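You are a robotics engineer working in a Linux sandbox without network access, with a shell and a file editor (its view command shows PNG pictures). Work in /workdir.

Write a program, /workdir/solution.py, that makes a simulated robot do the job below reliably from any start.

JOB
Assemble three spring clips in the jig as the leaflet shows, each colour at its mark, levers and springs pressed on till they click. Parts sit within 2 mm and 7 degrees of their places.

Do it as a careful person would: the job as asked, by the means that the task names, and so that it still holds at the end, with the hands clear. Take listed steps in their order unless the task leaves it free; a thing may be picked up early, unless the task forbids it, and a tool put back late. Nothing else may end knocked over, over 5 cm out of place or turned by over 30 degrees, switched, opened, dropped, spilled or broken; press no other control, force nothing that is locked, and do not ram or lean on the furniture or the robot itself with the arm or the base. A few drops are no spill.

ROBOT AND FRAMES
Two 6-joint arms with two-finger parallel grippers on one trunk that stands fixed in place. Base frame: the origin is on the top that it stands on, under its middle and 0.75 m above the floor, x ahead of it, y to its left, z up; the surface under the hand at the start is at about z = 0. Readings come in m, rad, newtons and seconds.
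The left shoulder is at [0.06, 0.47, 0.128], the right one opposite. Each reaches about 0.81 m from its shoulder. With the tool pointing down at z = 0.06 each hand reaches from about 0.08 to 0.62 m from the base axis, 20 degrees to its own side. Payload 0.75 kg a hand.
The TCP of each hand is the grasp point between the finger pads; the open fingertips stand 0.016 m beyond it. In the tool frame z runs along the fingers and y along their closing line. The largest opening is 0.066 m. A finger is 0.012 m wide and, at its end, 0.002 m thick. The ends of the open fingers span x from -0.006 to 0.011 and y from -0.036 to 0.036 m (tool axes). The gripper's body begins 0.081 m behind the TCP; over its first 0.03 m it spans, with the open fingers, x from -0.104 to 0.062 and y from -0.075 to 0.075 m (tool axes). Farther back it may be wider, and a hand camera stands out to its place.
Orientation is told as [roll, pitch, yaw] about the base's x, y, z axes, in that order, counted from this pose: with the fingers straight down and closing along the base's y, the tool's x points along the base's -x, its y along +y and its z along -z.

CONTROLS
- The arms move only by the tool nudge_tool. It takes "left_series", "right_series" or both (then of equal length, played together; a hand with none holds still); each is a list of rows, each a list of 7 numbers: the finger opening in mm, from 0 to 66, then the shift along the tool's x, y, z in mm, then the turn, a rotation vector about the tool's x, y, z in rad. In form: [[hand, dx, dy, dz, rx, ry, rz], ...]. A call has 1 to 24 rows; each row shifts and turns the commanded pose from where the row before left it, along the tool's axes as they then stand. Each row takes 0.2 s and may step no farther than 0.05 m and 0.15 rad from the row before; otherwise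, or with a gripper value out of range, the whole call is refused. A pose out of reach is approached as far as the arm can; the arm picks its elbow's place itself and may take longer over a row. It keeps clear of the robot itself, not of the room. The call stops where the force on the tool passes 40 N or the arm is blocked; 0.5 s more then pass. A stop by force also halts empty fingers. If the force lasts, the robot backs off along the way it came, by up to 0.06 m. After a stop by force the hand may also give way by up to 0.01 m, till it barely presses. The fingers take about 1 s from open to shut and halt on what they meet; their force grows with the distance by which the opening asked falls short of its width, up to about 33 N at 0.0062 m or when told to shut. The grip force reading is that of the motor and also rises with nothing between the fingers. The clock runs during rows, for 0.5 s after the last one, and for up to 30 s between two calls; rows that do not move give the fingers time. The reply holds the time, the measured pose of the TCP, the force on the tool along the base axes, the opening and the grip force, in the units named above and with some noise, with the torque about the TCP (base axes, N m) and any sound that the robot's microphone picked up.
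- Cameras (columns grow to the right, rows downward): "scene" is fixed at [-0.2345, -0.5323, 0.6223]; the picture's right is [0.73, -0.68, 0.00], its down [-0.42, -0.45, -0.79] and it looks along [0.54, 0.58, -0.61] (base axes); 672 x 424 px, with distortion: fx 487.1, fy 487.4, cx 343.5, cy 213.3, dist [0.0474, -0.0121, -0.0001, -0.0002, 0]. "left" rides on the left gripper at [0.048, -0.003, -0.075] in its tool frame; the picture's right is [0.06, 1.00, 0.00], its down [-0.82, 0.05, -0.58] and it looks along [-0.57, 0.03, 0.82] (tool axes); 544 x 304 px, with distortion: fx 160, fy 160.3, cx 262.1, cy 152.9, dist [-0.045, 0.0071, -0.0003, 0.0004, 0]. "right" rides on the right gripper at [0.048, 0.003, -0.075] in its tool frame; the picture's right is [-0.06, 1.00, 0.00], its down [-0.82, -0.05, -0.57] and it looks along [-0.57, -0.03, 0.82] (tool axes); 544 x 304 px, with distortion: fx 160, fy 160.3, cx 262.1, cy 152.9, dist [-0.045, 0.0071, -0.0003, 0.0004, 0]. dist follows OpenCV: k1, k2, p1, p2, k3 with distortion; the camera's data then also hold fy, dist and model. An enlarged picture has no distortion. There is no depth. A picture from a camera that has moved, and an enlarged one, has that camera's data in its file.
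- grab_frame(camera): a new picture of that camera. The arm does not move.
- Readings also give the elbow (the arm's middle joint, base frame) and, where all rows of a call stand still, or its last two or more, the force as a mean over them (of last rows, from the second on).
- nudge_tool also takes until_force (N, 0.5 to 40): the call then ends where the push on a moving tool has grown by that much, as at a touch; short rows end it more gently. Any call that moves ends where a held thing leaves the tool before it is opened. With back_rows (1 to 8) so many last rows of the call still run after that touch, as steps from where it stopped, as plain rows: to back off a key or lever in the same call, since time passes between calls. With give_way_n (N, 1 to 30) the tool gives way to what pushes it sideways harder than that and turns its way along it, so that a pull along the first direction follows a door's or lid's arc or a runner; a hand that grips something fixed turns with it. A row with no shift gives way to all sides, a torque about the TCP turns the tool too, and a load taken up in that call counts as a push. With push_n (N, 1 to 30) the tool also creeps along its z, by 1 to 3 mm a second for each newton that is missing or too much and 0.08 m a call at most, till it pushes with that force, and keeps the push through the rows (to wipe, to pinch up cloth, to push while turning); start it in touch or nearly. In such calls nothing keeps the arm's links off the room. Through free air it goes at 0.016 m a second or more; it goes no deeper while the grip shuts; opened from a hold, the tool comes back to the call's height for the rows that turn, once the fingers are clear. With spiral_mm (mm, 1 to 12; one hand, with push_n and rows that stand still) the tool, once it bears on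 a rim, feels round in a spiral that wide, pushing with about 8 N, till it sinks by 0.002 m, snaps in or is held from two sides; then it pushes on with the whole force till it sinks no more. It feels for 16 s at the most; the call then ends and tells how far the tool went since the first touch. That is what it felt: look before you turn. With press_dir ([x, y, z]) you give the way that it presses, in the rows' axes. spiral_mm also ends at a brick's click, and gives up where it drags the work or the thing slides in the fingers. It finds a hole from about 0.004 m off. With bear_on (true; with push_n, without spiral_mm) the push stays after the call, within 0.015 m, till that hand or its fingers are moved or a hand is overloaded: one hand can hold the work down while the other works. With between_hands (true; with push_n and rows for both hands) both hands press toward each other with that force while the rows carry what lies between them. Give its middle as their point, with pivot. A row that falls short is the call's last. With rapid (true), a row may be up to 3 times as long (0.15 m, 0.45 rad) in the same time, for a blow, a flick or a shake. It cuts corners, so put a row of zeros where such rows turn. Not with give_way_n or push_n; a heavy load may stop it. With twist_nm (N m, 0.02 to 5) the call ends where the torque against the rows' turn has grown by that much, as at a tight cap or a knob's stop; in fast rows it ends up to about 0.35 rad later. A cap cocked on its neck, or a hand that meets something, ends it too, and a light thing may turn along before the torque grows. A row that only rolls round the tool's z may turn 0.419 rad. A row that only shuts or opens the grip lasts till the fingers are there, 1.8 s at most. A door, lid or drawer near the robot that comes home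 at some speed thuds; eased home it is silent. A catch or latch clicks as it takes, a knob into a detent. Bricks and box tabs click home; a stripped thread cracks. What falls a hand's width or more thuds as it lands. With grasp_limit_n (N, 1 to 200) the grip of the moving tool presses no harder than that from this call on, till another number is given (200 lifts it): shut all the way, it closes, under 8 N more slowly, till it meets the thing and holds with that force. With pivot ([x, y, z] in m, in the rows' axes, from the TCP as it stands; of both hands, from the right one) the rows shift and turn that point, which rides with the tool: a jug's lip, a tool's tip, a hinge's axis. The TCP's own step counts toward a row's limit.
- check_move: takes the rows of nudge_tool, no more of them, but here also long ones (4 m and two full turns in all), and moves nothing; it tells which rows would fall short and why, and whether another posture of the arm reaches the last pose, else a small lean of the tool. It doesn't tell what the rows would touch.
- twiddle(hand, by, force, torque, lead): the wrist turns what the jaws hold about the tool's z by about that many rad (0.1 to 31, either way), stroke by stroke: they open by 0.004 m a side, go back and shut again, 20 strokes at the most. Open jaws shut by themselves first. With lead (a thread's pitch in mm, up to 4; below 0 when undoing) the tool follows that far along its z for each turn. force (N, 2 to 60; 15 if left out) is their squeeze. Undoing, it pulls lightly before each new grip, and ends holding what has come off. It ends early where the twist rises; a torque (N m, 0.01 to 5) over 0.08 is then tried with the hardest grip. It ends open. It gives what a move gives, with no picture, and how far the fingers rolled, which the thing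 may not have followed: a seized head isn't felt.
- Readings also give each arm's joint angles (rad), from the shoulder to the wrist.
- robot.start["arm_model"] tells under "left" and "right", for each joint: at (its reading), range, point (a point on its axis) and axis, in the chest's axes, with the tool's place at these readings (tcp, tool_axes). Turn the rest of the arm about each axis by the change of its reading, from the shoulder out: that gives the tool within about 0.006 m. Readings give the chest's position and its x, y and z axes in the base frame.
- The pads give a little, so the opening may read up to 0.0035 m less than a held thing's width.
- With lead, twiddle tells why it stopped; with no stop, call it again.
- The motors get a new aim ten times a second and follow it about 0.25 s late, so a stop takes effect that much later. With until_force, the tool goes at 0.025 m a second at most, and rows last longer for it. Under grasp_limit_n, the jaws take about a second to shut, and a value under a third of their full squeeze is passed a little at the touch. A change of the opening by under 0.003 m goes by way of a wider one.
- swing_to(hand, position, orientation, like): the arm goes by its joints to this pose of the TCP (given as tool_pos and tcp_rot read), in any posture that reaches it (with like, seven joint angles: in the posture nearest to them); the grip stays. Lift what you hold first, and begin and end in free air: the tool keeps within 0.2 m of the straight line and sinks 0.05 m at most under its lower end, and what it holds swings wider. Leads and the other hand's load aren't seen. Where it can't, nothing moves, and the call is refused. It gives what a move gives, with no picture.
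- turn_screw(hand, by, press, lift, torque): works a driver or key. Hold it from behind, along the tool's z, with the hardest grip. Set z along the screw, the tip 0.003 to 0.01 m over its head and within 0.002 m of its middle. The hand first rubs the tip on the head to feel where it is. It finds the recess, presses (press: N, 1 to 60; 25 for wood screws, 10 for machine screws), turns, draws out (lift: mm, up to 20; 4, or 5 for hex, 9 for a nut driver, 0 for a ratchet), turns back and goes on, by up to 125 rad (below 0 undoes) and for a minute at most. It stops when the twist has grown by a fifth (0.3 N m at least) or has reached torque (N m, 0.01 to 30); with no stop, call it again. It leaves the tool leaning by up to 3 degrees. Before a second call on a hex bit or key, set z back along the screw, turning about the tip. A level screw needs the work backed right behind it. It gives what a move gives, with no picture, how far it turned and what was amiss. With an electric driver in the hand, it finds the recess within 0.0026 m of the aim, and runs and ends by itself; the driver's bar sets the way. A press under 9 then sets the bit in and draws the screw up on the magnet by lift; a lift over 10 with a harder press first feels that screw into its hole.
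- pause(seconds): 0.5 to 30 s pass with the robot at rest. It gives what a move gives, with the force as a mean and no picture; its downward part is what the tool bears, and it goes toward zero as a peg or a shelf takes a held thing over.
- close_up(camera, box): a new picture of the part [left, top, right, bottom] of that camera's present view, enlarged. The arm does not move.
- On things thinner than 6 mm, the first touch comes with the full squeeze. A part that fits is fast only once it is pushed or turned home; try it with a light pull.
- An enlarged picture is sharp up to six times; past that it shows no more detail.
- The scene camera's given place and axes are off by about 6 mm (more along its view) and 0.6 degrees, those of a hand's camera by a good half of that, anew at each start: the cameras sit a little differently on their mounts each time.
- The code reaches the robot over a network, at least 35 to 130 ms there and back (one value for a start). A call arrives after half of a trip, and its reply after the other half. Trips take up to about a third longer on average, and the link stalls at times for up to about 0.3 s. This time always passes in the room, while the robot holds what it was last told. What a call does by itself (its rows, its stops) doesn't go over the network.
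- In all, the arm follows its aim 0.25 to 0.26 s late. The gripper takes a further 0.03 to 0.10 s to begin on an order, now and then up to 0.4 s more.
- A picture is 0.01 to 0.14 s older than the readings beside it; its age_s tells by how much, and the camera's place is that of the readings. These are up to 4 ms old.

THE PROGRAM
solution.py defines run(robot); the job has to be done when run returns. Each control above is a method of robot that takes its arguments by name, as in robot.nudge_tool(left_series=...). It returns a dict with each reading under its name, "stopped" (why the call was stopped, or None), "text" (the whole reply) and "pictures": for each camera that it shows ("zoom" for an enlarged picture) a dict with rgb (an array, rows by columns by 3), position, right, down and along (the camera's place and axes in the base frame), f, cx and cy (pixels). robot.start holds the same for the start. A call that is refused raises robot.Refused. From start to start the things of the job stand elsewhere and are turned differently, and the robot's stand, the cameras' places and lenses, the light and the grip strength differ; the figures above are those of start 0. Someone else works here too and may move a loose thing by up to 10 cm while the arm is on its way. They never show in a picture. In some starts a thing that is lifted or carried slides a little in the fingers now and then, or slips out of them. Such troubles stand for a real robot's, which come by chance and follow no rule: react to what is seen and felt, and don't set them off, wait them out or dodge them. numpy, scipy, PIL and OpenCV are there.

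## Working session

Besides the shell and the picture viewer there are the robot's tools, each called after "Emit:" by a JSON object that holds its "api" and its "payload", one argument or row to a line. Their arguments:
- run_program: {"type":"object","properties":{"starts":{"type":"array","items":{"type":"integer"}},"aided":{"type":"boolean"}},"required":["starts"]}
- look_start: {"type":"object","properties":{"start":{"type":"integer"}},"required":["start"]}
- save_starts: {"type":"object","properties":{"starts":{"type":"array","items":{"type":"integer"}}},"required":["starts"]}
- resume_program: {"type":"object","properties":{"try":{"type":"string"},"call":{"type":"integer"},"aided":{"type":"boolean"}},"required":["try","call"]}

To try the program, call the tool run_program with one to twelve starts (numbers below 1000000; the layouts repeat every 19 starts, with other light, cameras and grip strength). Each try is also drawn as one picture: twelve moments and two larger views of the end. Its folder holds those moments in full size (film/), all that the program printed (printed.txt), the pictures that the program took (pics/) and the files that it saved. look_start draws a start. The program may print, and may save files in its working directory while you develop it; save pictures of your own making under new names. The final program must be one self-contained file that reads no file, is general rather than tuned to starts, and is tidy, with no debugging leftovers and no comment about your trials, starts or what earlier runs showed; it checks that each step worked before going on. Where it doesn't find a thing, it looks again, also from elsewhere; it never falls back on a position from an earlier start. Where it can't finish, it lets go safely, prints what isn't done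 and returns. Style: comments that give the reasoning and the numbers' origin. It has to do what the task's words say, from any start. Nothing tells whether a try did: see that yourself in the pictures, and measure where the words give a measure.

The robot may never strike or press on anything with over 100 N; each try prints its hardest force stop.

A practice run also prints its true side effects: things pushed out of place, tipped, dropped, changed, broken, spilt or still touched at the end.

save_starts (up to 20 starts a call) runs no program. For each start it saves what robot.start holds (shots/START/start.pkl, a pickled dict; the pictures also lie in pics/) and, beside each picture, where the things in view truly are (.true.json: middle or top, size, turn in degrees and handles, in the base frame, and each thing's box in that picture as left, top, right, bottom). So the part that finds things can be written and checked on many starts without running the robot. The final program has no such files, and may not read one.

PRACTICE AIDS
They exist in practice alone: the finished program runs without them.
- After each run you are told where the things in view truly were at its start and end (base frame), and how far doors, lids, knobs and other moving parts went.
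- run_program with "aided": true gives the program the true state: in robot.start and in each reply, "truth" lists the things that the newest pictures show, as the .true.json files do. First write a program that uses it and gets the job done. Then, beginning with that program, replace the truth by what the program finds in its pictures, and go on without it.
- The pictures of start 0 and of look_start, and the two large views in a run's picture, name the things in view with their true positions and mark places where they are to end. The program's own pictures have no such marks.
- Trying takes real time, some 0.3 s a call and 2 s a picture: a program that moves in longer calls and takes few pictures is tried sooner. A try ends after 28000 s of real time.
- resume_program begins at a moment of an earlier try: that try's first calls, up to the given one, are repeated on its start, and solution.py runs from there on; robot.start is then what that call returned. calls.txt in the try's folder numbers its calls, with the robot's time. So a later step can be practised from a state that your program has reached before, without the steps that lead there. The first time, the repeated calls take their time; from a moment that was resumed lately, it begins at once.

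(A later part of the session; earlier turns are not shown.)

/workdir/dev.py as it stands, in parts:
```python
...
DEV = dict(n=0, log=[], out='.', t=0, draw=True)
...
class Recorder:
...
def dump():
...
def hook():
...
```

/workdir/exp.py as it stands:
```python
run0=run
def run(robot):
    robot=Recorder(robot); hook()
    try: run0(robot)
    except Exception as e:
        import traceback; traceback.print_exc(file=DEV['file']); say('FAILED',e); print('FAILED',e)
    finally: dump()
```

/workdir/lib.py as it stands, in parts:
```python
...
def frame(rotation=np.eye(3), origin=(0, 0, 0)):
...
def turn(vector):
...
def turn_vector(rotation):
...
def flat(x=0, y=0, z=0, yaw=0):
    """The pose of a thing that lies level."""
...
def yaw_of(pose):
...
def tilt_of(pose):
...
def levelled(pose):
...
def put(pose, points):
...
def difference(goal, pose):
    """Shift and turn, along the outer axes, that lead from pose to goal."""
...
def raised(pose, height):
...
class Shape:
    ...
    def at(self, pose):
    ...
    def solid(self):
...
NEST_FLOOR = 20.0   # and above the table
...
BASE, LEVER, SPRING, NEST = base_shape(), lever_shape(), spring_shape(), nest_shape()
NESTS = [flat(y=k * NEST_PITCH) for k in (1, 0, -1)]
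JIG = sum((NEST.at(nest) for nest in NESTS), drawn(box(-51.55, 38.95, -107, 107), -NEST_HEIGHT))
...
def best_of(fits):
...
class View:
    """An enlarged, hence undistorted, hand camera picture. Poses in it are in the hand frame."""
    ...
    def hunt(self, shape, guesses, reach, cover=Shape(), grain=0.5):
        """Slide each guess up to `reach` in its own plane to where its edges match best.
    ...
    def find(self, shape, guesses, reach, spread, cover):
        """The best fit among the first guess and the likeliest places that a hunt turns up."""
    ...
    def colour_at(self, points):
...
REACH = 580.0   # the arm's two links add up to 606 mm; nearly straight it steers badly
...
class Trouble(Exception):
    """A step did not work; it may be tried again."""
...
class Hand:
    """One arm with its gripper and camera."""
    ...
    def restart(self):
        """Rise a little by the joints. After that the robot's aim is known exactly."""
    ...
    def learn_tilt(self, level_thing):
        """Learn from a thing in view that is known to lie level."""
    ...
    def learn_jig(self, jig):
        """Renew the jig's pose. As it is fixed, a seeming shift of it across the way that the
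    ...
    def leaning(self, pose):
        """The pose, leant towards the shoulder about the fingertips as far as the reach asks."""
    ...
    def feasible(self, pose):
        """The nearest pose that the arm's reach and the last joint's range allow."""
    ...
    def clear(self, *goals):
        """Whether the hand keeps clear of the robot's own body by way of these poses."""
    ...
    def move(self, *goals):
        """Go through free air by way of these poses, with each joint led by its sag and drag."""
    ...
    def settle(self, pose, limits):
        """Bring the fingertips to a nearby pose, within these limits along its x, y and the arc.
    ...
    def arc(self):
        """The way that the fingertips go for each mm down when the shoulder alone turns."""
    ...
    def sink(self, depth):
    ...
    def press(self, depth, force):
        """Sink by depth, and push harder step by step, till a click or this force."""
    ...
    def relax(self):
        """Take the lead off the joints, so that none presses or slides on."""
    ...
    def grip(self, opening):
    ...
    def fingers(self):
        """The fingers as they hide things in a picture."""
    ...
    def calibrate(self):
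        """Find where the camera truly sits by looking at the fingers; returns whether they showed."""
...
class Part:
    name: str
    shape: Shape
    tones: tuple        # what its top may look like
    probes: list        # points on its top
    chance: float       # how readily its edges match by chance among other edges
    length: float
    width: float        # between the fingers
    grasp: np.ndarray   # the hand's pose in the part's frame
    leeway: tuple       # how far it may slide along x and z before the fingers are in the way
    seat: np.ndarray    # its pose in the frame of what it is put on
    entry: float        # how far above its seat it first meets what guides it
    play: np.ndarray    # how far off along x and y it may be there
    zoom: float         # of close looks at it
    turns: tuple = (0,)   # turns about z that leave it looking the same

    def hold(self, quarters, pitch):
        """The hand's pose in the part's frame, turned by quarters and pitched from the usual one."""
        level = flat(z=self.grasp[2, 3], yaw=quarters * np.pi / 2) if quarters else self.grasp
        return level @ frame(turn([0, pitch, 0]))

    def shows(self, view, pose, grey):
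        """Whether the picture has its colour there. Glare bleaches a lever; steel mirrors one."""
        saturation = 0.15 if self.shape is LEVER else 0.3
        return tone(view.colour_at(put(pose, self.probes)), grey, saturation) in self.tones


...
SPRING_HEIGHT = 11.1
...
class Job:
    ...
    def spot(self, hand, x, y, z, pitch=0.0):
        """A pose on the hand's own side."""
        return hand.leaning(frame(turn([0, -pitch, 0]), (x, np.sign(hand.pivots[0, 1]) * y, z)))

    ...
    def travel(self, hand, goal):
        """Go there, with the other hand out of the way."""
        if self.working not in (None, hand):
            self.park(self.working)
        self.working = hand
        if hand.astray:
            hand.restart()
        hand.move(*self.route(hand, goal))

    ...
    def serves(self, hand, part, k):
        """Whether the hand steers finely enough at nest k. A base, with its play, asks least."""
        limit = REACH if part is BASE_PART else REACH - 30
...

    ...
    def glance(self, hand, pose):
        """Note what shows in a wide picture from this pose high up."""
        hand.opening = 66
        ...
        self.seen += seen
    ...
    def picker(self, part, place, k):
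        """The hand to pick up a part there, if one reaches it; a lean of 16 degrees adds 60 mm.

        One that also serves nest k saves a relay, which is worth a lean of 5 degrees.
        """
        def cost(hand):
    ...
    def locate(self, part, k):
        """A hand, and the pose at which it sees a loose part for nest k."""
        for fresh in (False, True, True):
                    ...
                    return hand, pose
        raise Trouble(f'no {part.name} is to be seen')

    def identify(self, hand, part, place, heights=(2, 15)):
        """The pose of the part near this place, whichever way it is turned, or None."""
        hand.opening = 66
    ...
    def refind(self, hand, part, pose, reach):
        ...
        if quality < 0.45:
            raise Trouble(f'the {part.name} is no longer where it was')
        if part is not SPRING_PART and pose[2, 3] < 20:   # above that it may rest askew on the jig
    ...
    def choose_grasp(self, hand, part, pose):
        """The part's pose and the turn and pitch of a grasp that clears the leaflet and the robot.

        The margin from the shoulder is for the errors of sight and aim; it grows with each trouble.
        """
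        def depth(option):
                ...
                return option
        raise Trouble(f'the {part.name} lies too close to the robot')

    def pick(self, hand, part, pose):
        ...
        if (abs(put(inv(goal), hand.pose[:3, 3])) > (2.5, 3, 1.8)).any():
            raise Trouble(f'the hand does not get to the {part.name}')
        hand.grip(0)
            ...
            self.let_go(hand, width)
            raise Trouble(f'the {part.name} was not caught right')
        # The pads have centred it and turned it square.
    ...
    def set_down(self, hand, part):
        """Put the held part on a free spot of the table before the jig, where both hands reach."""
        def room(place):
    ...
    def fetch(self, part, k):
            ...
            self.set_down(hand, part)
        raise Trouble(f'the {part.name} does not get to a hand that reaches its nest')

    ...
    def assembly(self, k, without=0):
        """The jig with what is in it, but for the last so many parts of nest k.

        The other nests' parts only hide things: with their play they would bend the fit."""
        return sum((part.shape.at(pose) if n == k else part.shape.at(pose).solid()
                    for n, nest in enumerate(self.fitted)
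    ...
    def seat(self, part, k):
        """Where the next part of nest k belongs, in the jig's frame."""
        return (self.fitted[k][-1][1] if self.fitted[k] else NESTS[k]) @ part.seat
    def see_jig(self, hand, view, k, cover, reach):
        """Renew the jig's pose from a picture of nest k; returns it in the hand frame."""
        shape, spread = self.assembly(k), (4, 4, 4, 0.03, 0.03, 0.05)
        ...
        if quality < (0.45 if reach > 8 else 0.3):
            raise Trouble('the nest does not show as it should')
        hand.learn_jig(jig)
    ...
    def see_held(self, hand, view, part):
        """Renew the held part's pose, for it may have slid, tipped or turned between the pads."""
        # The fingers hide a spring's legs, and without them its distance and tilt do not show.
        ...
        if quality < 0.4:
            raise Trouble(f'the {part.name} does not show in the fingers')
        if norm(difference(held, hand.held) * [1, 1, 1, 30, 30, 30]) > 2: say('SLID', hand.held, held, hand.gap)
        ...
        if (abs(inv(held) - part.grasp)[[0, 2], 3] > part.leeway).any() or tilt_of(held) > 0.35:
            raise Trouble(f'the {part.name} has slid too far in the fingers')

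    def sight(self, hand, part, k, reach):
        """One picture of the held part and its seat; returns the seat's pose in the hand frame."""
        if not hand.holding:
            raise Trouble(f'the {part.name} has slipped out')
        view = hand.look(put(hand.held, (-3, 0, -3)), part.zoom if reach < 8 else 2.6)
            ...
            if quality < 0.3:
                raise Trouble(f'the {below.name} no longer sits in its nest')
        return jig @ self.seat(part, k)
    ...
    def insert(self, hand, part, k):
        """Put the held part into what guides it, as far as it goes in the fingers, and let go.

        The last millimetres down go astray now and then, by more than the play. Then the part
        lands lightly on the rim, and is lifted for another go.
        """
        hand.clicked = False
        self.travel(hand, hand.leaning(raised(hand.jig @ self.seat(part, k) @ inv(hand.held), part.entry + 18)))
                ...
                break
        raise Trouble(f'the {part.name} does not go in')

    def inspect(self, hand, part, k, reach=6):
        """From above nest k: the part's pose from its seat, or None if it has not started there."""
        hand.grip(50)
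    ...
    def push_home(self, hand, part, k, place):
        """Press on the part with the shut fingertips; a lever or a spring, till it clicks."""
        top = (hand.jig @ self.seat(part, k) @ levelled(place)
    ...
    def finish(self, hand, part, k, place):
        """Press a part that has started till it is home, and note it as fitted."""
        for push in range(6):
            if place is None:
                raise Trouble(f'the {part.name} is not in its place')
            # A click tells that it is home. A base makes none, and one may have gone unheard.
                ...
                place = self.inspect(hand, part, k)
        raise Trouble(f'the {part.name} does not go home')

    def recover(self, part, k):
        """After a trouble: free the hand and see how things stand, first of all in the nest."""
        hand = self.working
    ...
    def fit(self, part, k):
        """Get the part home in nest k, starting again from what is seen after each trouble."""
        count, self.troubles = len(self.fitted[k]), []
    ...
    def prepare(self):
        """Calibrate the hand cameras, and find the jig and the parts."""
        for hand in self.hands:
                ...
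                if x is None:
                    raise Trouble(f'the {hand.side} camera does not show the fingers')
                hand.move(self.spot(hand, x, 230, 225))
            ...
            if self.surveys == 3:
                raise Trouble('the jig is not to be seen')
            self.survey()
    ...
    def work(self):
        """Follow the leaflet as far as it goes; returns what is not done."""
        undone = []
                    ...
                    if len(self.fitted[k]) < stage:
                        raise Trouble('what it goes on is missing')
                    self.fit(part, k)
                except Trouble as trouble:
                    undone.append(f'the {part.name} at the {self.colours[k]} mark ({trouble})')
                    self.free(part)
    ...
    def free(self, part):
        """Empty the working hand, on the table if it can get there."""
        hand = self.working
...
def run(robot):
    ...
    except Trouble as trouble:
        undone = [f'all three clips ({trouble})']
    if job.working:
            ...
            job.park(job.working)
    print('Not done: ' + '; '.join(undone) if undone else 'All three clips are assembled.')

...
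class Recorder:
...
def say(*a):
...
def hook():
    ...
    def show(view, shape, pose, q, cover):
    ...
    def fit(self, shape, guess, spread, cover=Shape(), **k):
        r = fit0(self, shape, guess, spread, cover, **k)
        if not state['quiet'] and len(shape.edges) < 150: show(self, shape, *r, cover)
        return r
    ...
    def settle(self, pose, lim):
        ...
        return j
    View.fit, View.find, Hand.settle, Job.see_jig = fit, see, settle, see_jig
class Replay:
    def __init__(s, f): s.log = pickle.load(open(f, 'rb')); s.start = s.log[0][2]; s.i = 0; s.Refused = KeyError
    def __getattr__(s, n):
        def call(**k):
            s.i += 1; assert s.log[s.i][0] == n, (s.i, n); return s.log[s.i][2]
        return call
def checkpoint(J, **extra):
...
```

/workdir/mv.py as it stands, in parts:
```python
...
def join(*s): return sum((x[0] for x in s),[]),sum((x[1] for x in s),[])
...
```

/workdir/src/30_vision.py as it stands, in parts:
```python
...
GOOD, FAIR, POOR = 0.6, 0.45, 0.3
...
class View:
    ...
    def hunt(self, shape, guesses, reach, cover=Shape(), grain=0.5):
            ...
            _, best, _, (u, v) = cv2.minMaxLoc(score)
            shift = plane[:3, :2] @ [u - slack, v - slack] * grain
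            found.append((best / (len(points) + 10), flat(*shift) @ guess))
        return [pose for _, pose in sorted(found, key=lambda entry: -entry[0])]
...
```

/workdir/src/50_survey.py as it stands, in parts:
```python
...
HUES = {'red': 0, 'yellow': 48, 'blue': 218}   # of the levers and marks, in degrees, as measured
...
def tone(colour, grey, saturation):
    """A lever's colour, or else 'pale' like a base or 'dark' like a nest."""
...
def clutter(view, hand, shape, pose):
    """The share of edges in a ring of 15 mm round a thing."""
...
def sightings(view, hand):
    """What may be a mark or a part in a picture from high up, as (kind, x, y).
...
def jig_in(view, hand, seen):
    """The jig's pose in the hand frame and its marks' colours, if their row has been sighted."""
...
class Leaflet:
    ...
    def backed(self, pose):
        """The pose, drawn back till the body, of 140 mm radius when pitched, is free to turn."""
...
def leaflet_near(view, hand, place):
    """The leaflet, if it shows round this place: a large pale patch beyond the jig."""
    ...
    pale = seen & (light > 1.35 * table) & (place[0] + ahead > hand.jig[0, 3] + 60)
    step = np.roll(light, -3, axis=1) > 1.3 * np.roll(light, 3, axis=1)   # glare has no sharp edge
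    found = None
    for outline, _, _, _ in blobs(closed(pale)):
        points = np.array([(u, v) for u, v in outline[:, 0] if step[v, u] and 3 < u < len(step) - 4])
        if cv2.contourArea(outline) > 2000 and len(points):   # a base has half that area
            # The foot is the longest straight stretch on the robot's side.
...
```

```bash
cd /workdir; python3 - <<'E'
s=open('src/50_survey.py').read()
a="""        points = np.array([(u, v) for u, v in outline[:, 0] if step[v, u] and 3 < u < len(step) - 4])
"""
b="""        points = np.array([(u, v) for u, v in outline[:, 0] if step[v, u]])
"""
assert a in s; s=s.replace(a,b)
a="""    step = np.roll(light, -3, axis=1) > 1.3 * np.roll(light, 3, axis=1)   # glare has no sharp edge
"""
b=a+"""    step &= abs(ahead) < reach - 3
"""
assert a in s; s=s.replace(a,b)
open('src/50_survey.py','w').write(s)
E
cat > src/60_job.py <<'E'
# ---------------------------------------------------------------------------------------- parts

@dataclass(eq=False)
class Part:
    name: str
    shape: Shape
    tones: tuple        # what its top may look like
    probes: list        # points on its top
    chance: float       # how readily its edges match by chance among other edges
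    length: float
    width: float        # between the fingers
    grasp: np.ndarray   # the hand's pose in the part's frame
    leeway: tuple       # how far it may slide along x and z before the fingers are in the way
    seat: np.ndarray    # its pose in the frame of what it is put on
    entry: float        # how far above its seat it first meets what guides it
    play: np.ndarray    # how far off along x and y it may be there
    zoom: float         # of close looks at it
    turns: tuple = (0,)   # turns about z that leave it looking the same

    def hold(self, quarters, pitch):
        """The hand's pose in the part's frame, turned by quarters and pitched from the usual."""
        level = flat(z=self.grasp[2, 3], yaw=quarters * np.pi / 2) if quarters else self.grasp
        return level @ frame(turn([0, pitch, 0]))

    def shows(self, view, pose, grey):
        """Whether the picture has its colour there. Glare bleaches a lever; steel mirrors one."""
        saturation = 0.15 if self.shape is LEVER else 0.3
        return tone(view.colour_at(put(pose, self.probes)), grey, saturation) in self.tones

    def started(self, place):
        """Whether at this pose from its seat it is 1.5 mm or more into what guides it."""
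        return (place[2, 3] < self.entry - 1.5 and (abs(place[:2, 3]) < self.play + 1).all()
                and tilt_of(place) < 0.15 and abs(yaw_of(place)) < 0.15)


# Seats, entries and plays follow from the shapes. The base goes between the nest's tabs, and is
# held at its posts, over the nest's waist.
BASE_PART = Part(
    'base', BASE, tones=('pale',), probes=[(x, 0, 2.6) for x in (-20, -12, -3, 4, 9)], chance=0.7,
    length=50, width=22.4, grasp=flat(x=-5.5, z=0.6), leeway=(5.5, 3),
    seat=flat(), entry=4.7, play=np.array([2.0, 2.0]), zoom=3.5)
# The lever's notches go over the posts. It is held at them, so that it does not tip when pressed.
LEVER_PARTS = {colour: Part(
    colour + ' lever', LEVER, tones=(colour,), probes=[(x, 0, 3.6) for x in (-16, -8, 0, 5, 10)],
    chance=0.9, length=36, width=27.8, grasp=flat(x=-0.5, z=0.4), leeway=(9, 3),
    seat=flat(x=-4.35, z=5.4), entry=5.9, play=np.array([1.1, 0.45]), zoom=4) for colour in HUES}
# The spring's legs go through the slots. It is held by its shoulders, and off its middle, so that
# the fingers miss the posts.
SPRING_PART = Part(
    'spring', SPRING, tones=('pale', 'dark'),
    probes=[(x, y, 10.3) for x in (-2, 0, 2) for y in (-3.3, 3.3)], chance=1.5,
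    length=7.7, width=12.6, grasp=flat(x=-3, z=5), leeway=(2, 2.5),
    seat=flat(x=-8.42, z=-4.9), entry=8.5, play=np.array([0.8, 0.8]), zoom=5, turns=(0, np.pi))


# ------------------------------------------------------------------------------------------ job

# Quarter turns and pitch of the hand on a part, the handiest first. Pitched by more than 0.5, the
# gripper's motor would come down to the height of the jig.
GRASPS = [(0, 0), (0, 0.1), (0, -0.1), (0, 0.2), (0, -0.2), (1, 0), (-1, 0), (0, 0.4), (0, -0.4),
          (1, 0.3), (-1, 0.3), (0, 0.5), (0, -0.6)]
TRAVEL = 58.0   # height of the fingertips on the way: a finished clip in the jig reaches 38 mm
ATTEMPTS = 8    # with one part, before it is given up


class Job:
    """What is known of the table, and the steps of the work. One hand works at a time."""

    def __init__(self, robot):
        self.hands = [Hand(robot, side) for side in ('left', 'right')]
        self.working = None   # the hand that is not parked
        self.seen = []        # what may be loose parts, as (name, x, y)
        self.surveys = 0
        self.leaflet = None   # as far as it is near the part now to be picked up
        self.troubles = []    # with the part now in hand
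        self.colours = None   # of the marks, nest by nest
        self.fitted = [[], [], []]   # for each nest its parts, with their poses in the jig's frame

    # Getting about

    @staticmethod
    def spot(hand, x, y, z, pitch=0.0):
        """A pose on the hand's own side."""
        return hand.leaning(frame(turn([0, -pitch, 0]), (x, np.sign(hand.pivots[0, 1]) * y, z)))

    def route(self, hand, goal):
        """Up, over and down; straight away from the leaflet at first, and to it at last."""
        height = max(TRAVEL, hand.pose[2, 3], goal[2, 3])
        ends = []
        for pose in (hand.pose, goal):
            high = raised(pose, height - pose[2, 3])
            stops = [pose, high, self.leaflet.backed(high) if self.leaflet else high]
            ends.append([hand.leaning(stop) for before, stop in zip(stops, stops[1:])
                         if norm(stop - before) > 10])
        return ends[0] + ends[1][::-1] + [goal]

    def travel(self, hand, goal):
        """Go there, with the other hand out of the way."""
        if self.working not in (None, hand):
            self.park(self.working)
        self.working = hand
        if hand.astray:
            hand.restart()
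        hand.move(*self.route(hand, goal))

    def park(self, hand):
        self.travel(hand, self.spot(hand, 220, 280, 225))
        self.working = None

    @staticmethod
    def stretch_at(hand, k):
        return hand.stretch(raised(hand.jig @ NESTS[k] @ flat(x=-8), 15))

    def server(self, k):
        """The hand that reaches nest k most easily."""
        return min(self.hands, key=lambda hand: self.stretch_at(hand, k))

    def serves(self, hand, part, k):
        """Whether the hand steers finely enough at nest k. A base, with its play, asks least."""
        limit = REACH if part is BASE_PART else REACH - 30
        return hand is self.server(k) or self.stretch_at(hand, k) < limit

    def in_turn(self):
        """Both hands, the one that is already out first."""
        return sorted(self.hands, key=lambda hand: hand is not self.working)

    # Finding things

    def glance(self, hand, pose):
        """Note what shows in a wide picture from this pose high up."""
        hand.opening = 66
        self.travel(hand, pose)
        view = hand.look((-48, 0, -300), 2)   # straight below the camera
        seen = sightings(view, hand)
        found = jig_in(view, hand, seen)
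        if found and not any(self.fitted):
            hand.learn_jig(found[0])
            self.colours = found[1]
        self.seen += seen

    def survey(self):
        """Look over all that the hands reach, each time from other places."""
        self.seen = []
        dx, dy = [(0, 0), (-25, -50), (-10, 70)][self.surveys % 3]
        self.surveys += 1
        for hand in self.in_turn():
            for x, y, pitch in ((170, 120, 0), (290, 150, 0), (370, 170, 0.3)):
                self.glance(hand, self.spot(hand, x + dx, y + dy, 230, pitch))

    def orient(self, hand):
        """Look at the jig from 90 mm. That teaches the arm how it leans before it comes close."""
        k = min(range(3), key=lambda k: self.stretch_at(hand, k))
        self.travel(hand, hand.leaning(raised(hand.jig @ NESTS[k], 90)))
        view = hand.look(put(inv(hand.pose) @ hand.jig @ NESTS[k], (-8, 0, 0)), 2)
        with contextlib.suppress(Trouble):   # the look before each joint is the one that must work
            self.see_jig(hand, view, k, hand.fingers(), 40)

    def candidates(self, part, k):
        """Where such a part may lie: what was sighted twice first, then the handiest for nest k."""
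        places = np.reshape([place for name, *place in self.seen if name == part.name], (-1, 2))
        hand = self.server(k)
        ranked = []
        for place in places:
            near = places[norm(places - place, axis=1) < 18]
            if (abs(put(inv(hand.jig), (*place, 0))[:2] + (6, 0)) > (50, 112)).any():   # off the jig
                cost = norm(place - hand.pivots[0, :2]) - 400 * min(len(near), 2)
                ranked.append((cost, near.mean(axis=0)))
        return [place for _, place in sorted(ranked, key=lambda entry: entry[0])]

    def forget(self, place, radius):
        self.seen = [entry for entry in self.seen if norm(entry[1:] - place) > radius]

    def picker(self, part, place, k):
        """The hand to pick up a part there, if one reaches it; a lean of 16 degrees adds 60 mm.

        One that also serves nest k saves a relay, which is worth a lean of 5 degrees.
        """
        def cost(hand):
            return (max(stretch[hand] - REACH, 0) - 20 * self.serves(hand, part, k)
                    + max(stretch[hand], self.stretch_at(hand, k)) / 25)

        stretch = {hand: hand.stretch(flat(*place, 15)) for hand in self.hands}
        able = [hand for hand in self.hands if stretch[hand] < REACH + 60]
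        return min(able, key=cost, default=None)

    def locate(self, part, k):
        """A hand, and the pose at which it sees a loose part for nest k."""
        for fresh in (False, True, True):
            if fresh:
                self.survey()
            while self.candidates(part, k):
                place = self.candidates(part, k)[0]
                self.forget(place, 20)
                hand = self.picker(part, place, k)
                pose = self.identify(hand, part, place) if hand else None
                if pose is not None:
                    return hand, pose
        raise Trouble(f'no {part.name} is to be seen')

    def identify(self, hand, part, place):
        """The pose of the part near this place, whichever way it is turned, or None."""
        hand.opening = 66
        # A far sighting may be one of the leaflet's drawings: look from high up and short of it.
        short = np.clip(place[0] - 250, 0, 60)
        self.travel(hand, hand.leaning(flat(place[0] - short, place[1], 95 + 1.5 * short)))
        view = hand.look(put(inv(hand.pose), (*place, 10)), 3.5 + short / 35)
        guesses = [inv(hand.pose) @ flat(*place, z, yaw) for z in (2, 15)   # on the table or a rib
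                   for yaw in np.arange(0, 2 * np.pi / len(part.turns), np.radians(10))]
        seen, quality = view.find(part.shape, guesses, 28, (5, 5, 8, 0.03, 0.03, 0.2),
                                  hand.fingers())
        # Among many edges, as on the leaflet's drawings, much of any shape matches.
        sure = quality > FAIR + part.chance * clutter(view, hand, part.shape, seen)
        return levelled(hand.pose @ seen) if sure and part.shows(view, seen, hand.grey) else None

    @staticmethod
    def refind(hand, part, pose, reach):
        """The pose of a part that lies within `reach` of where it was seen before."""
        view = hand.look(put(inv(hand.pose) @ pose, (0, 0, 3)), part.zoom if reach < 8 else 3.5)
        guesses = [inv(hand.pose) @ pose @ flat(z=z, yaw=yaw)
                   for z in (0, -reach / 2, reach / 2) for yaw in (0, -0.08, 0.08)]
        tilt = 0.005 if part is SPRING_PART else 0.03   # a spring is too small to show its tilt
        seen, quality = view.find(part.shape, guesses, reach, (3, 3, 4, tilt, tilt, 0.1),
                                  hand.fingers())
        if quality < FAIR:
            raise Trouble(f'the {part.name} is no longer where it was')
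        if part is not SPRING_PART and pose[2, 3] < 20:   # above that it may rest askew on the jig
            hand.learn_tilt(seen)
        return levelled(hand.pose @ seen)

    # Handling

    def choose_grasp(self, hand, part, pose):
        """The part's pose and the turn and pitch of a grasp that clears the leaflet and the robot.

        The margin from the shoulder is for the errors of sight and aim; it grows with each trouble.
        """
        def depth(option):
            goal = hand.feasible(option[0] @ part.hold(*option[1:]))
            return self.leaflet.depth(goal) if self.leaflet else 0

        view = hand.look(put(inv(hand.pose), pose[:3, 3]), 1.8)
        self.leaflet = leaflet_near(view, hand, pose[:2, 3])
        # The gripper's motor stands out along its x: far out it had better face the robot, and
        # near by face away. Halfway out is about 330 mm.
        poses = sorted((pose @ flat(yaw=yaw) for yaw in part.turns),
                       key=lambda pose: pose[0, 0] * (pose[0, 3] - 330))
        inward = (hand.pivots[1] - pose[:3, 3]) * (1, 1, 0)
        margin = flat(*inward / norm(inward) * (6 + 2 * len(self.troubles)))
        for option in sorted(((pose, *grasp) for grasp in GRASPS for pose in poses), key=depth):
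            goal = margin @ option[0] @ part.hold(*option[1:])
            if hand.clear(*self.route(hand, hand.feasible(raised(goal, 45))), hand.feasible(goal)):
                return option
        raise Trouble(f'the {part.name} lies too close to the robot')

    def approach(self, hand, part, pose, grasp):
        """Bring the open fingers round the part, by sight; returns its pose as last seen."""
        self.travel(hand, hand.feasible(raised(pose @ grasp, 30)))
        for _ in range(3):   # come down only from straight above, or a finger lands on the part
            pose = self.refind(hand, part, pose, 14)
            above = hand.feasible(raised(pose @ grasp, 26))
            if norm((above - hand.pose)[:2, 3]) < 5:
                break
            hand.move(above)
        hand.move(*[hand.feasible(raised(pose @ grasp, height)) for height in (16, 8)])
        for reach in (5, 3, 3, 3, 3):
            pose = self.refind(hand, part, pose, reach)
            goal = hand.feasible(pose @ grasp)
            if (abs(put(inv(goal), hand.pose[:3, 3])) < (1.2, 1.5, 0.9)).all():
                break
            hand.settle(goal, (0.8, 1.0, 0.5))
            hand.relax()
        # Half a lever's thickness too high would leave the pads too little to hold.
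        if (abs(put(inv(goal), hand.pose[:3, 3])) > (2.5, 3, 1.8)).any():
            raise Trouble(f'the hand does not get to the {part.name}')
        return pose

    def pick(self, hand, part, pose):
        """Grasp the part, check its width between the fingers, and lift it."""
        pose, quarters, pitch = self.choose_grasp(hand, part, pose)
        grasp, width = part.hold(quarters, pitch), part.length if quarters else part.width
        if pose[2, 3] < 8:   # on the bare table the fingertips need some room below them
            grasp = raised(grasp, max(1.2 - grasp[2, 3], 0))
        hand.opening = width + 12
        pose = self.approach(hand, part, pose, grasp)
        hand.grip(0)
        if abs(hand.gap - width + 1) > 3:   # the pads give by about 1 mm
            self.let_go(hand, width)
            raise Trouble(f'the {part.name} was not caught right')
        # The pads have centred it and turned it square: only its pitch, x and z stay as they were.
        square = flat(yaw=quarters * np.pi / 2)
        held = inv(hand.pose) @ pose @ square
        held = frame(turn(turn_vector(held[:3, :3]) * (0, 1, 0)), held[:3, 3] * (1, 0, 1))
        hand.held = held @ inv(square)
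        hand.move(hand.leaning(raised(hand.pose, 20)))

    @staticmethod
    def let_go(hand, width):
        """Open by 3 mm a side, for there is little room in the jig, and rise."""
        hand.grip(width + 6)
        if hand.gap < width + 4.5:   # the gripper may be 0.4 s late
            hand.grip(width + 6)
        if hand.gap < width + 4.5:   # the fingers bear on something from inside, and would lift it
            hand.grip(max(hand.gap - 1, width + 0.8))
        hand.held = None
        hand.move(hand.leaning(raised(hand.pose, 22)))

    def set_down(self, hand, part):
        """Put the held part on a free spot of the table before the jig, where both hands reach."""
        def room(place):
            return min([60] + [norm(place[:2, 3] - at) for _, *at in self.seen])

        x, _, z = hand.jig[:3, 3]   # the jig's plate ends 52 mm before its middle
        place = max((flat(x - 105, y, z - NEST_FLOOR) for y in (0, 40, -40)), key=room)
        goal = hand.feasible(place @ inv(hand.held))
        self.travel(hand, raised(goal, 12))
        hand.settle(raised(goal, 5), (3, 3, 1.5))
        hand.clicked = False
        hand.press(5, 6)
        self.let_go(hand, hand.gap + 1)
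        self.seen += [(part.name, *place[:2, 3])] * 2

    def fetch(self, part, k):
        """Returns a hand that holds the part the usual way and reaches nest k.

        A part that only the other hand reaches, or only an odd grasp, goes by way of the table.
        """
        for _ in range(3):
            hand, pose = self.locate(part, k)
            self.pick(hand, part, pose)
            if self.serves(hand, part, k) and norm(turn_vector(hand.held[:3, :3])) < 0.3:
                return hand
            self.set_down(hand, part)
        raise Trouble(f'the {part.name} does not get to a hand that reaches its nest')

    # Joining

    def assembly(self, k, without=0):
        """The jig with what is in it, but for the last so many parts of nest k.

        The other nests' parts only hide things: with their play they would bend the fit.
        """
        return sum((part.shape.at(pose) if n == k else part.shape.at(pose).solid()
                    for n, nest in enumerate(self.fitted)
                    for part, pose in nest[:len(nest) - without * (n == k)]), JIG)

    def seat(self, part, k):
        """Where the next part of nest k belongs, in the jig's frame."""
        return (self.fitted[k][-1][1] if self.fitted[k] else NESTS[k]) @ part.seat

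    def see_jig(self, hand, view, k, cover, reach):
        """Renew the jig's pose from a picture of nest k; returns it in the hand frame."""
        shape, spread = self.assembly(k), (4, 4, 4, 0.03, 0.03, 0.05)
        guess = inv(hand.pose) @ hand.jig
        jig, quality = view.fit(shape, guess, spread, cover)
        if reach > 8 or quality < GOOD:
            guesses = [guess @ NESTS[k] @ flat(z=z, yaw=yaw) @ inv(NESTS[k])
                       for z in (0, -5, 5) for yaw in (0, -0.04, 0.04)]
            fits = [view.fit(shape, start, spread, cover, radii=(9, 7, 5, 4, 3, 2, 2))
                    for start in view.hunt(shape, guesses, reach, cover, grain=0.7)[:3]]
            jig, quality = view.fit(shape, best_of(fits + [(jig, quality)])[0], spread, cover)
        # From close by little shows but black edges on black; then the last pose vouches for it.
        if quality < (FAIR if reach > 8 else POOR):
            raise Trouble('the nest does not show as it should')
        hand.learn_jig(jig)
        return jig

    @staticmethod
    def see_held(hand, view, part):
        """Renew the held part's pose, for it may have slid, tipped or turned between the pads."""
        # The fingers hide a spring's legs, and without them its distance and tilt do not show.
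        free = 0.0 if part is SPRING_PART else 1.0
        spread = (2, 1, 0.05 + 2 * free, 0.02, 0.005 + 0.1 * free, 0.1)
        fits = []
        for reach, tip, yaws in ((6, 0.1, (0,)), (14, 0.2, (0, -0.17, 0.17))):
            guesses = [hand.held @ frame(turn([0, pitch * free, yaw]), (0, 0, z * free))
                       for pitch in (0, -tip, tip) for yaw in yaws for z in (0, -2, 2)]
            fits.append(view.find(part.shape, guesses, reach, spread, hand.fingers()))
            if fits[-1][1] > GOOD + 0.1:   # slid along its length, it would still match fairly
                break
        held, quality = best_of(fits)
        if quality < FAIR:
            raise Trouble(f'the {part.name} does not show in the fingers')
        hand.held = held
        if (abs(inv(held) - part.grasp)[[0, 2], 3] > part.leeway).any() or tilt_of(held) > 0.35:
            raise Trouble(f'the {part.name} has slid too far in the fingers')

    def sight(self, hand, part, k, reach):
        """One picture of the held part and its seat; returns the seat's pose in the hand frame."""
        if not hand.holding:
            raise Trouble(f'the {part.name} has slipped out')
        view = hand.look(put(hand.held, (-3, 0, -3)), part.zoom if reach < 8 else 2.6)
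        self.see_held(hand, view, part)
        cover = hand.fingers() + part.shape.at(hand.held).solid()
        jig = self.see_jig(hand, view, k, cover, reach)
        if self.fitted[k]:   # what it goes on has some play in the nest
            below, pose = self.fitted[k][-1]
            cover += self.assembly(k, 1).at(jig).solid()
            seen, quality = view.fit(below.shape, jig @ pose, (0.3, 0.3, 0.01, 1e-4, 1e-4, 0.01),
                                     cover, radii=(3, 3, 2, 2))
            if quality > GOOD:
                return seen @ part.seat
            if quality < POOR:
                raise Trouble(f'the {below.name} no longer sits in its nest')
        return jig @ self.seat(part, k)

    def insert(self, hand, part, k):
        """Put the held part into what guides it, as far as it goes in the fingers, and let go.

        It hovers 1.8 mm over the entry till it is in line, and then sinks to 3 mm under it. A joint
        that breaks loose on the way may shift it by more than the play: then it lands lightly on
        the rim, and is lifted for another go.
        """
        hand.clicked = False
        seated = hand.jig @ self.seat(part, k) @ inv(hand.held)
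        self.travel(hand, hand.leaning(raised(seated, part.entry + 18)))
        stalls = 0
        for look in range(24):
            seat = self.sight(hand, part, k, 6 if look else 20)
            place = inv(seat) @ hand.held
            clearance = place[2, 3] - part.entry
            hover = flat(*-1.8 * hand.arc()) @ raised(hand.pose @ seat @ inv(hand.held), part.entry)
            if hand.clicked or part.started(place):
                if part is not SPRING_PART:   # with a spring the fingers would meet the lever
                    hand.press(place[2, 3], 4 if part is BASE_PART else 20)
                self.let_go(hand, part.width)
                return
            if clearance < 0.7:
                hand.move(raised(hand.pose, 3 - clearance))
            elif clearance > 7 or abs(place[:2, 3]).max() > 3:
                hand.settle(raised(hover, 2), (1.2, 1.2, 1.5))
            elif hand.settle(hover, (*part.play / 2, 0.9)):
                hand.sink(4.8)
            elif stalls < 4:   # the joints are stuck off the mark: a small rise frees them
                stalls += 1
                hand.move(raised(hand.pose, 3))
            else:
                break
        raise Trouble(f'the {part.name} does not go in')

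    def inspect(self, hand, part, k, reach=6):
        """From above nest k: the part's pose from its seat, or None if it has not started there."""
        hand.grip(50)
        seat = self.seat(part, k)
        jig = inv(hand.pose) @ hand.jig
        view = hand.look(put(jig @ seat, (0, 0, 3)), min(part.zoom, 4) if reach < 8 else 3)
        jig = self.see_jig(hand, view, k, hand.fingers() + part.shape.at(jig @ seat).solid(), reach)
        guesses = [jig @ seat @ flat(z=z, yaw=yaw)
                   for z in np.arange(0, part.entry + 1, 1.5) for yaw in (0, -0.08, 0.08)]
        # A spring that stands high looks much like one shifted along x, which its slots rule out.
        shift, slide = (0, 0.2) if part is SPRING_PART else (3, 1)
        pose, quality = view.find(part.shape, guesses, shift, (slide, 1, 3, 0.1, 0.1, 0.05),
                                  hand.fingers() + self.assembly(k).at(jig).solid())
        place = inv(jig @ seat) @ pose
        there = quality > GOOD and part.shows(view, pose, hand.grey)
        return place if there and part.started(place) else None

    def push_home(self, hand, part, k, place):
        """Press on the part with the shut fingertips; a lever or a spring, till it clicks."""
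        top = (hand.jig @ self.seat(part, k) @ levelled(place)
               @ (flat(z=SPRING_HEIGHT) if part is SPRING_PART else flat(x=-2, z=3.6)))
        hand.grip(3)   # a little apart, they straddle the ridge of a spring
        hand.move(raised(top, 6))
        if hand.settle(raised(top, 2.5), (1.0, 0.7, 1.0)):
            # With the joints' friction, 26 N still reads under the 40 N at which the robot stops.
            hand.press(2.5 + place[2, 3], 8 if part is BASE_PART else 26)
        hand.move(hand.leaning(raised(hand.pose, 20)))

    def finish(self, hand, part, k, place):
        """Press a part that has started till it is home, and note it as fitted."""
        for pushes in itertools.count():
            if place is None:
                raise Trouble(f'the {part.name} is not in its place')
            # A click tells that it is home. A base makes none, and one may have gone unheard.
            level = -1.5 < place[2, 3] < 0.9 and tilt_of(place) < 0.05
            if hand.clicked or (level and (part is BASE_PART or pushes >= 3)):
                break
            if pushes == 5:
                raise Trouble(f'the {part.name} does not go home')
            self.push_home(hand, part, k, place)
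            place = self.inspect(hand, part, k)
        self.fitted[k].append((part, self.seat(part, k) @ flat(*place[:2, 3], 0, yaw_of(place))))

    # The whole job

    def recover(self, part, k):
        """After a trouble: free the hand and see how things stand, first of all in the nest."""
        hand = self.working
        where = hand.pose[:2, 3]
        hand.move(hand.leaning(raised(hand.pose, 15)))
        if hand.holding:
            self.set_down(hand, part)
            return
        hand.held = None
        hand.opening = 50
        server = hand if self.serves(hand, part, k) else self.server(k)
        seated = server.jig @ self.seat(part, k) @ part.grasp
        self.travel(server, server.leaning(raised(seated, 26)))
        place = self.inspect(server, part, k, 20)
        if place is not None:
            self.finish(server, part, k, place)
            return
        self.forget(where, 120)   # someone may have moved it by up to 100 mm
        for side in (-30, 30):
            self.glance(hand, hand.leaning(flat(min(where[0] + 40, 390), where[1] + side, 210)))

    def fit(self, part, k):
        """Get the part home in nest k, starting again from what is seen after each trouble."""
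        count, self.troubles = len(self.fitted[k]), []
        for hand in self.hands:
            hand.clicked = False
        while len(self.troubles) < ATTEMPTS:
            try:
                if self.troubles:
                    self.recover(part, k)
                if len(self.fitted[k]) == count:
                    hand = self.fetch(part, k)
                    self.insert(hand, part, k)
                    self.finish(hand, part, k, self.inspect(hand, part, k))
                return
            except Trouble as trouble:
                self.troubles.append(trouble)
        raise self.troubles[-1]

    def prepare(self):
        """Calibrate the hand cameras, and find the jig and the parts."""
        for hand in self.hands:
            self.park(hand)
            for x in (180, 260, 140, None):   # other ground behind the fingers for each look
                if hand.calibrate():
                    break
                if x is None:
                    raise Trouble(f'the {hand.side} camera does not show the fingers')
                hand.move(self.spot(hand, x, 230, 225))
        while self.colours is None:
            if self.surveys == 3:
                raise Trouble('the jig is not to be seen')
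            self.survey()
        for hand, other in (self.hands, self.hands[::-1]):
            if hand.jig is None:
                hand.jig = other.jig
        for hand in self.in_turn():
            self.orient(hand)

    def work(self):
        """Follow the leaflet as far as it goes; returns what is not done."""
        undone = []
        for stage in range(3):
            for k in (0, 2, 1):   # the outer nests first: they have the least choice of hand
                part = [BASE_PART, LEVER_PARTS[self.colours[k]], SPRING_PART][stage]
                try:
                    if len(self.fitted[k]) < stage:
                        raise Trouble('what it goes on is missing')
                    self.fit(part, k)
                except Trouble as trouble:
                    undone.append(f'the {part.name} at the {self.colours[k]} mark ({trouble})')
                    self.free(part)
        return undone

    def free(self, part):
        """Empty the working hand, on the table if it can get there."""
        hand = self.working
        for _ in range(3):
            with contextlib.suppress(Trouble):
                if hand and hand.holding:
                    self.set_down(hand, part)


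def run(robot):
    job = Job(robot)
    try:
        job.prepare()
        undone = job.work()
    except Trouble as trouble:
        undone = [f'all three clips ({trouble})']
    if job.working:
        with contextlib.suppress(Trouble):
            job.park(job.working)
    print('Not done: ' + '; '.join(undone) if undone else 'All three clips are assembled.')
E
python3 - <<'E'
s=open('/workdir/dev.py').read()
a="    View.fit, View.find, Hand.settle, Job.see_jig = fit, see, settle, see_jig\n"
b=a+'''    def after(cls, name, f):
        raw = cls.__dict__[name]; static = isinstance(raw, staticmethod); g = raw.__func__ if static else raw
        def w(*a, **k):
            r = g(*a, **k); f(r, *a); return r
        setattr(cls, name, staticmethod(w) if static else w)
    after(Hand, 'calibrate', lambda r, h: say('cal', r))
    after(Job, 'identify', lambda r, J, h, p, place, *a: say('located' if r is not None else '  not there:', p.name, h.side, np.round(place), r))
    after(Job, 'choose_grasp', lambda r, J, h, p, pose: (say('grasp', *r[1:]), J.leaflet and say('leaflet', J.leaflet.foot, J.leaflet.half, 'depth', J.leaflet.depth(h.feasible(r[0] @ p.hold(*r[1:]))))))
    after(Job, 'pick', lambda r, J, h, p, pose: say('held', h.held, h.gap))
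    after(Job, 'see_jig', lambda r, J, h, *a: say('  jig', state.get('jq', 0.), h.jig))
    after(Job, 'sight', lambda r, J, h, *a: say('part in seat', inv(r) @ h.held))
    after(Job, 'inspect', lambda r, J, h, p, *a: say(p.name, 'in seat', r))
    after(Job, 'finish', lambda r, J, h, p, k, place: say('RESULT', p.name, k, h.clicked, J.fitted[k][-1][1]))
    after(Job, 'fit', lambda r, J, *a: checkpoint(J))
    after(Job, 'prepare', lambda r, J: checkpoint(J))
    sh0 = Job.see_held
    def see_held(hand, view, part):
        was = hand.held
        try: sh0(hand, view, part)
        finally:
            if norm(difference(was, hand.held) * [1, 1, 1, 30, 30, 30]) > 2: say('SLID', was, hand.held, hand.gap)
    Job.see_held = staticmethod(see_held)
    rec0 = Job.recover
    def recover(J, part, k):
        say('TROUBLE', J.troubles[-1]); checkpoint(J); return rec0(J, part, k)
    Job.recover = recover
'''
assert a in s; s=s.replace(a,b)
s=s.replace("        if not state['quiet'] and len(shape.edges) < 150:","        state['jq'] = float(r[1])\n        if not state['quiet'] and len(shape.edges) < 150:")
s=s.replace("""            s.i += 1; assert s.log[s.i][0] == n, (s.i, n); return s.log[s.i][2]""","""            s.i += 1; assert s.log[s.i][0] == n and s.log[s.i][1] == k, (s.i, n); return s.log[s.i][2]""")
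open('/workdir/dev.py','w').write(s)
E
./build.sh exp.py; awk 'length>100 {print FILENAME": "FNR": "length}' src/*.py
cat > t_same.py <<'E'
import sys
from lib import *
for d in sys.argv[1:]:
    R=Replay(d+'/log.pkl')
    try: run(R); print(d,'same',R.i,len(R.log)-1,flush=True)
    except AssertionError as e: print(d,'diverged',e,flush=True)
E
(python3 t_same.py runs/031_start10[01] > /tmp/a.txt 2>&1 &  python3 t_same.py runs/031_start10[57] > /tmp/b.txt 2>&1; wait); cat /tmp/a.txt /tmp/b.txt
```

```text
src/60_job.py: 165: 101
All three clips are assembled.
runs/031_start100 same 508 508
All three clips are assembled.
runs/031_start101 same 571 571
All three clips are assembled.
runs/031_start105 same 482 482
All three clips are assembled.
runs/031_start107 same 568 568
```

```bash
cd /workdir; cp -r src src_v5
cat > ed.py <<'E'
def sub(f,*pairs):
    s=open(f).read()
    for a,b in pairs:
        assert s.count(a)==1,(f,a,s.count(a))
        s=s.replace(a,b)
    open(f,'w').write(s)
E
python3 - <<'E'
from ed import sub
sub('src/30_vision.py',
('''            shift = plane[:3, :2] @ [u - slack, v - slack] * grain
''','''            # What lies above the plan, nearer to the eye, moves less than its image on it.
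            height, eye = put(inv(plane), [put(guess, (0, 0, top)), self.eye])[:, 2]
            shift = plane[:3, :2] @ [u - slack, v - slack] * grain * (1 - height / eye)
'''))
sub('src/60_job.py',
('''ATTEMPTS = 8    # with one part, before it is given up
''','''ATTEMPTS = 8    # with one part, before it is given up
ASKEW = 0.06    # a level part seems tilted by 0.025 at most, once the arm's lean is known
'''),
('''        self.surveys = 0
''','''        self.strays = []      # where parts may have fallen, likewise
        self.surveys = 0
'''),
('''        self.seen = []
        dx, dy''','''        self.seen = list(self.strays)   # what lies on the jig or on a part does not show from afar
        dx, dy'''),
('''    def candidates(self, part, k):
        """Where such a part may lie: what was sighted twice first, then the handiest for nest k."""
''','''    def on_jig(self, place):
        return (abs(put(inv(self.server(1).jig), (*place, 0))[:2] + (6, 0)) < (50, 112)).all()

    def strayed(self, part, place):
        """Whether such a part may have fallen there."""
        return any(name == part.name and norm(at - place) < 30 for name, *at in self.strays)

    def candidates(self, part, k):
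        """Where such a part may lie: what was sighted twice first, then the handiest for nest k.

        For half of the attempts one that has fallen comes before all, as it may be in the way.
        """
'''),
('''        hand = self.server(k)
        ranked = []
        for place in places:
            near = places[norm(places - place, axis=1) < 18]
            if (abs(put(inv(hand.jig), (*place, 0))[:2] + (6, 0)) > (50, 112)).any():   # off the jig
                cost = norm(place - hand.pivots[0, :2]) - 400 * min(len(near), 2)
                ranked.append((cost, near.mean(axis=0)))
''','''        ranked = []
        for place in places:
            near = places[norm(places - place, axis=1) < 18]
            stray = self.strayed(part, place)
            if stray or not self.on_jig(place):
                urgent = stray and 0 < len(self.troubles) <= ATTEMPTS / 2
                rank = (not urgent, len(near) < 2, norm(place - self.server(k).pivots[0, :2]))
                ranked.append((rank, near.mean(axis=0)))
'''),
('''        guesses = [inv(hand.pose) @ flat(*place, z, yaw) for z in (2, 15)   # on the table or a rib
                   for yaw in np.arange(0, 2 * np.pi / len(part.turns), np.radians(10))]
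        seen, quality = view.find(part.shape, guesses, 28, (5, 5, 8, 0.03, 0.03, 0.2),
                                  hand.fingers())
        # Among many edges, as on the leaflet's drawings, much of any shape matches.
        sure = quality > FAIR + part.chance * clutter(view, hand, part.shape, seen)
        return levelled(hand.pose @ seen) if sure and part.shows(view, seen, hand.grey) else None
''','''        heights, tilts = (2, 15), [(0, 0)]   # level, on the table or on a parts board's rib
        if self.strayed(part, place):
            heights += (28,)
            if part is not SPRING_PART:
                tilts += [(0.4, 0), (-0.4, 0), (0, 0.4), (0, -0.4)]
        fits = []
        for tilt in tilts:
            guesses = [inv(hand.pose) @ flat(*place, z, yaw) @ frame(turn([*tilt, 0]))
                       for z in heights
                       for yaw in np.arange(0, 2 * np.pi / len(part.turns), np.radians(10))]
            fits.append(view.find(part.shape, guesses, 28, (5, 5, 8, 0.03, 0.03, 0.2),
                                  hand.fingers()))
        seen, quality = best_of(fits)
        pose = hand.pose @ seen
        loose = all(norm((hand.jig @ at - pose)[:2, 3]) > 10
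                    for nest in self.fitted for other, at in nest if other is part)
        # Among many edges, as on the leaflet's drawings, much of any shape matches.
        sure = quality > FAIR + part.chance * clutter(view, hand, part.shape, seen)
        return part.resting(pose) if loose and sure and part.shows(view, seen, hand.grey) else None
'''),
('''        if part is not SPRING_PART and pose[2, 3] < 20:   # above that it may rest askew on the jig
            hand.learn_tilt(seen)
        return levelled(hand.pose @ seen)
''','''        if part is not SPRING_PART and tilt_of(hand.pose @ seen) < ASKEW:
            hand.learn_tilt(seen)
        return part.resting(hand.pose @ seen)
'''),
('''    def started(self, place):
''','''    def resting(self, pose):
        """The pose as seen where it lies askew, and else the level one, which is truer."""
        return pose if tilt_of(pose) > ASKEW and self.shape is not SPRING else levelled(pose)

    def started(self, place):
'''),
('''        self.travel(hand, hand.feasible(raised(pose @ grasp, 30)))
''','''        self.travel(hand, hand.feasible(pose @ raised(grasp, 30)))
'''),
('''            above = hand.feasible(raised(pose @ grasp, 26))
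''','''            above = hand.feasible(pose @ raised(grasp, 26))
'''),
('''hand.feasible(raised(pose @ grasp, height))''','''hand.feasible(pose @ raised(grasp, height))'''),
('''        if pose[2, 3] < 8:   # on the bare table the fingertips need some room below them
''','''        if pose[2, 3] < 8 or self.strayed(part, pose[:2, 3]):   # no rib leaves room below it
'''),
('''        hand.move(hand.leaning(raised(hand.pose, 15)))
        if hand.holding:
            self.set_down(hand, part)
            return
        hand.held = None
        hand.opening = 50
        server = hand if self.serves(hand, part, k) else self.server(k)
''','''        hand.move(hand.leaning(raised(hand.pose, 15)))
        if hand.holding:
            self.set_down(hand, part)
            self.orient(hand)
            return
        if hand.held is not None or self.on_jig(where):
            # Most likely it lies right below, but the hand stops 0.25 s, or 30 mm, after a slip.
            self.strays += [(part.name, *where + offset) for offset in
                            ((0, 0), (0, 0), (35, 0), (-35, 0), (0, 35), (0, -35))]
        hand.held = None
        hand.opening = 50
        server = hand if self.serves(hand, part, k) else self.server(k)
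        self.orient(server)
'''),
('''        self.forget(where, 120)   # someone may have moved it by up to 100 mm
''','''        self.forget(where, 120)   # someone may have moved it by up to 100 mm
        self.seen += [stray for stray in self.strays if stray not in self.seen]
'''))
s=open('src/60_job.py').read()
l="ASKEW = 0.06    # a level part seems tilted by 0.025 at most, once the arm's lean is known\n"
s=s.replace(l,'')
s=s.replace("@dataclass(eq=False)\nclass Part:","ASKEW = 0.06   # a level part seems tilted by 0.025 at most, once the arm's lean is known\n\n\n@dataclass(eq=False)\nclass Part:")
open('src/60_job.py','w').write(s)
E
cat > exp_drop.py <<'E'
# practice only: let parts fall on the way, to exercise the recovery code
run0=run
def run(robot):
    robot=Recorder(robot); hook()
    rng=np.random.default_rng(int(abs(robot.start['left_tool_pos'][0])*1e5))
    todo={'base':int(rng.integers(3)),'lever':int(rng.integers(3)),'spring':int(rng.integers(3))}
    ins=Job.insert
    def insert(self,hand,part,k):
        kind=part.name.split()[-1]
        if todo.get(kind)==k:
            del todo[kind]
            goal=hand.jig @ self.seat(part,k) @ inv(hand.held)
            s=rng.uniform(0.1,0.8)
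            line=hand.line(raised(hand.pose,TRAVEL-hand.pose[2,3]),raised(goal,TRAVEL-goal[2,3]))
            self.travel(hand,hand.leaning(line[int(s*len(line))]))
            say('DROP',kind,s,hand.pose)
            hand.grip(part.width+8); hand.grip(0); hand.aim,hand.astray=hand.read,True
            r=hand.robot.grab_frame(camera=hand.side)
            say('TRUTH',[(t['centre'],t['yaw'],t['tilt']) for t in r.get('truth',[]) if kind in t['name'] and norm(np.array(t['centre'][:2])*1000-hand.pose[:2,3])<50])
            raise Trouble('dropped for practice')
        return ins(self,hand,part,k)
    Job.insert=insert
    rec=Job.recover
    def recover(self,part,k):
        if sum('to be seen' in str(t) for t in self.troubles)>=2: raise Trouble('practice: given up')
        return rec(self,part,k)
    Job.recover=recover
    try: run0(robot)
    except Exception as e:
        import traceback; traceback.print_exc(file=DEV['file']); say('FAILED',e); print('FAILED',e)
    finally: dump()
E
./build.sh exp_drop.py; awk 'length>100 {print FILENAME": "FNR": "length}' src/*.py; grep -h TRUTH runs/032*/say.txt | python3 -c "
import sys,re
for l in sys.stdin:
    T=eval(l.split('TRUTH')[1]); print(l[:12],[(t['name'][-6:],t['centre'],t['tilt']) for t in T if t['tilt']])"
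```

```text
[46 69s] TRU [('p base', [0.291, 0.198, 0.025], 37)]
[750 1048s]  []
[819 1140s]  []
[109 155s] T []
[264 364s] T []
[46 64s] TRU [('p base', [0.235, 0.141, 0.015], 26)]
[712 1043s]  [(' lever', [0.282, -0.15, 0.012], 180)]
[45 61s] TRU [('p base', [0.284, 0.102, 0.016], 30)]
[673 985s] T [(' lever', [0.281, -0.094, 0.02], 152)]
[44 58s] TRU [('p base', [0.23, 0.09, 0.004], 164)]
[655 926s] T []
[114 154s] T []
[652 944s] T []
[113 158s] T [('p base', [0.262, -0.079, 0.021], 90)]
[547 792s] T [(' lever', [0.284, -0.161, 0.01], 27)]
[840 1191s]  []
[107 147s] T [('p base', [0.215, -0.056, 0.012], 15)]
```

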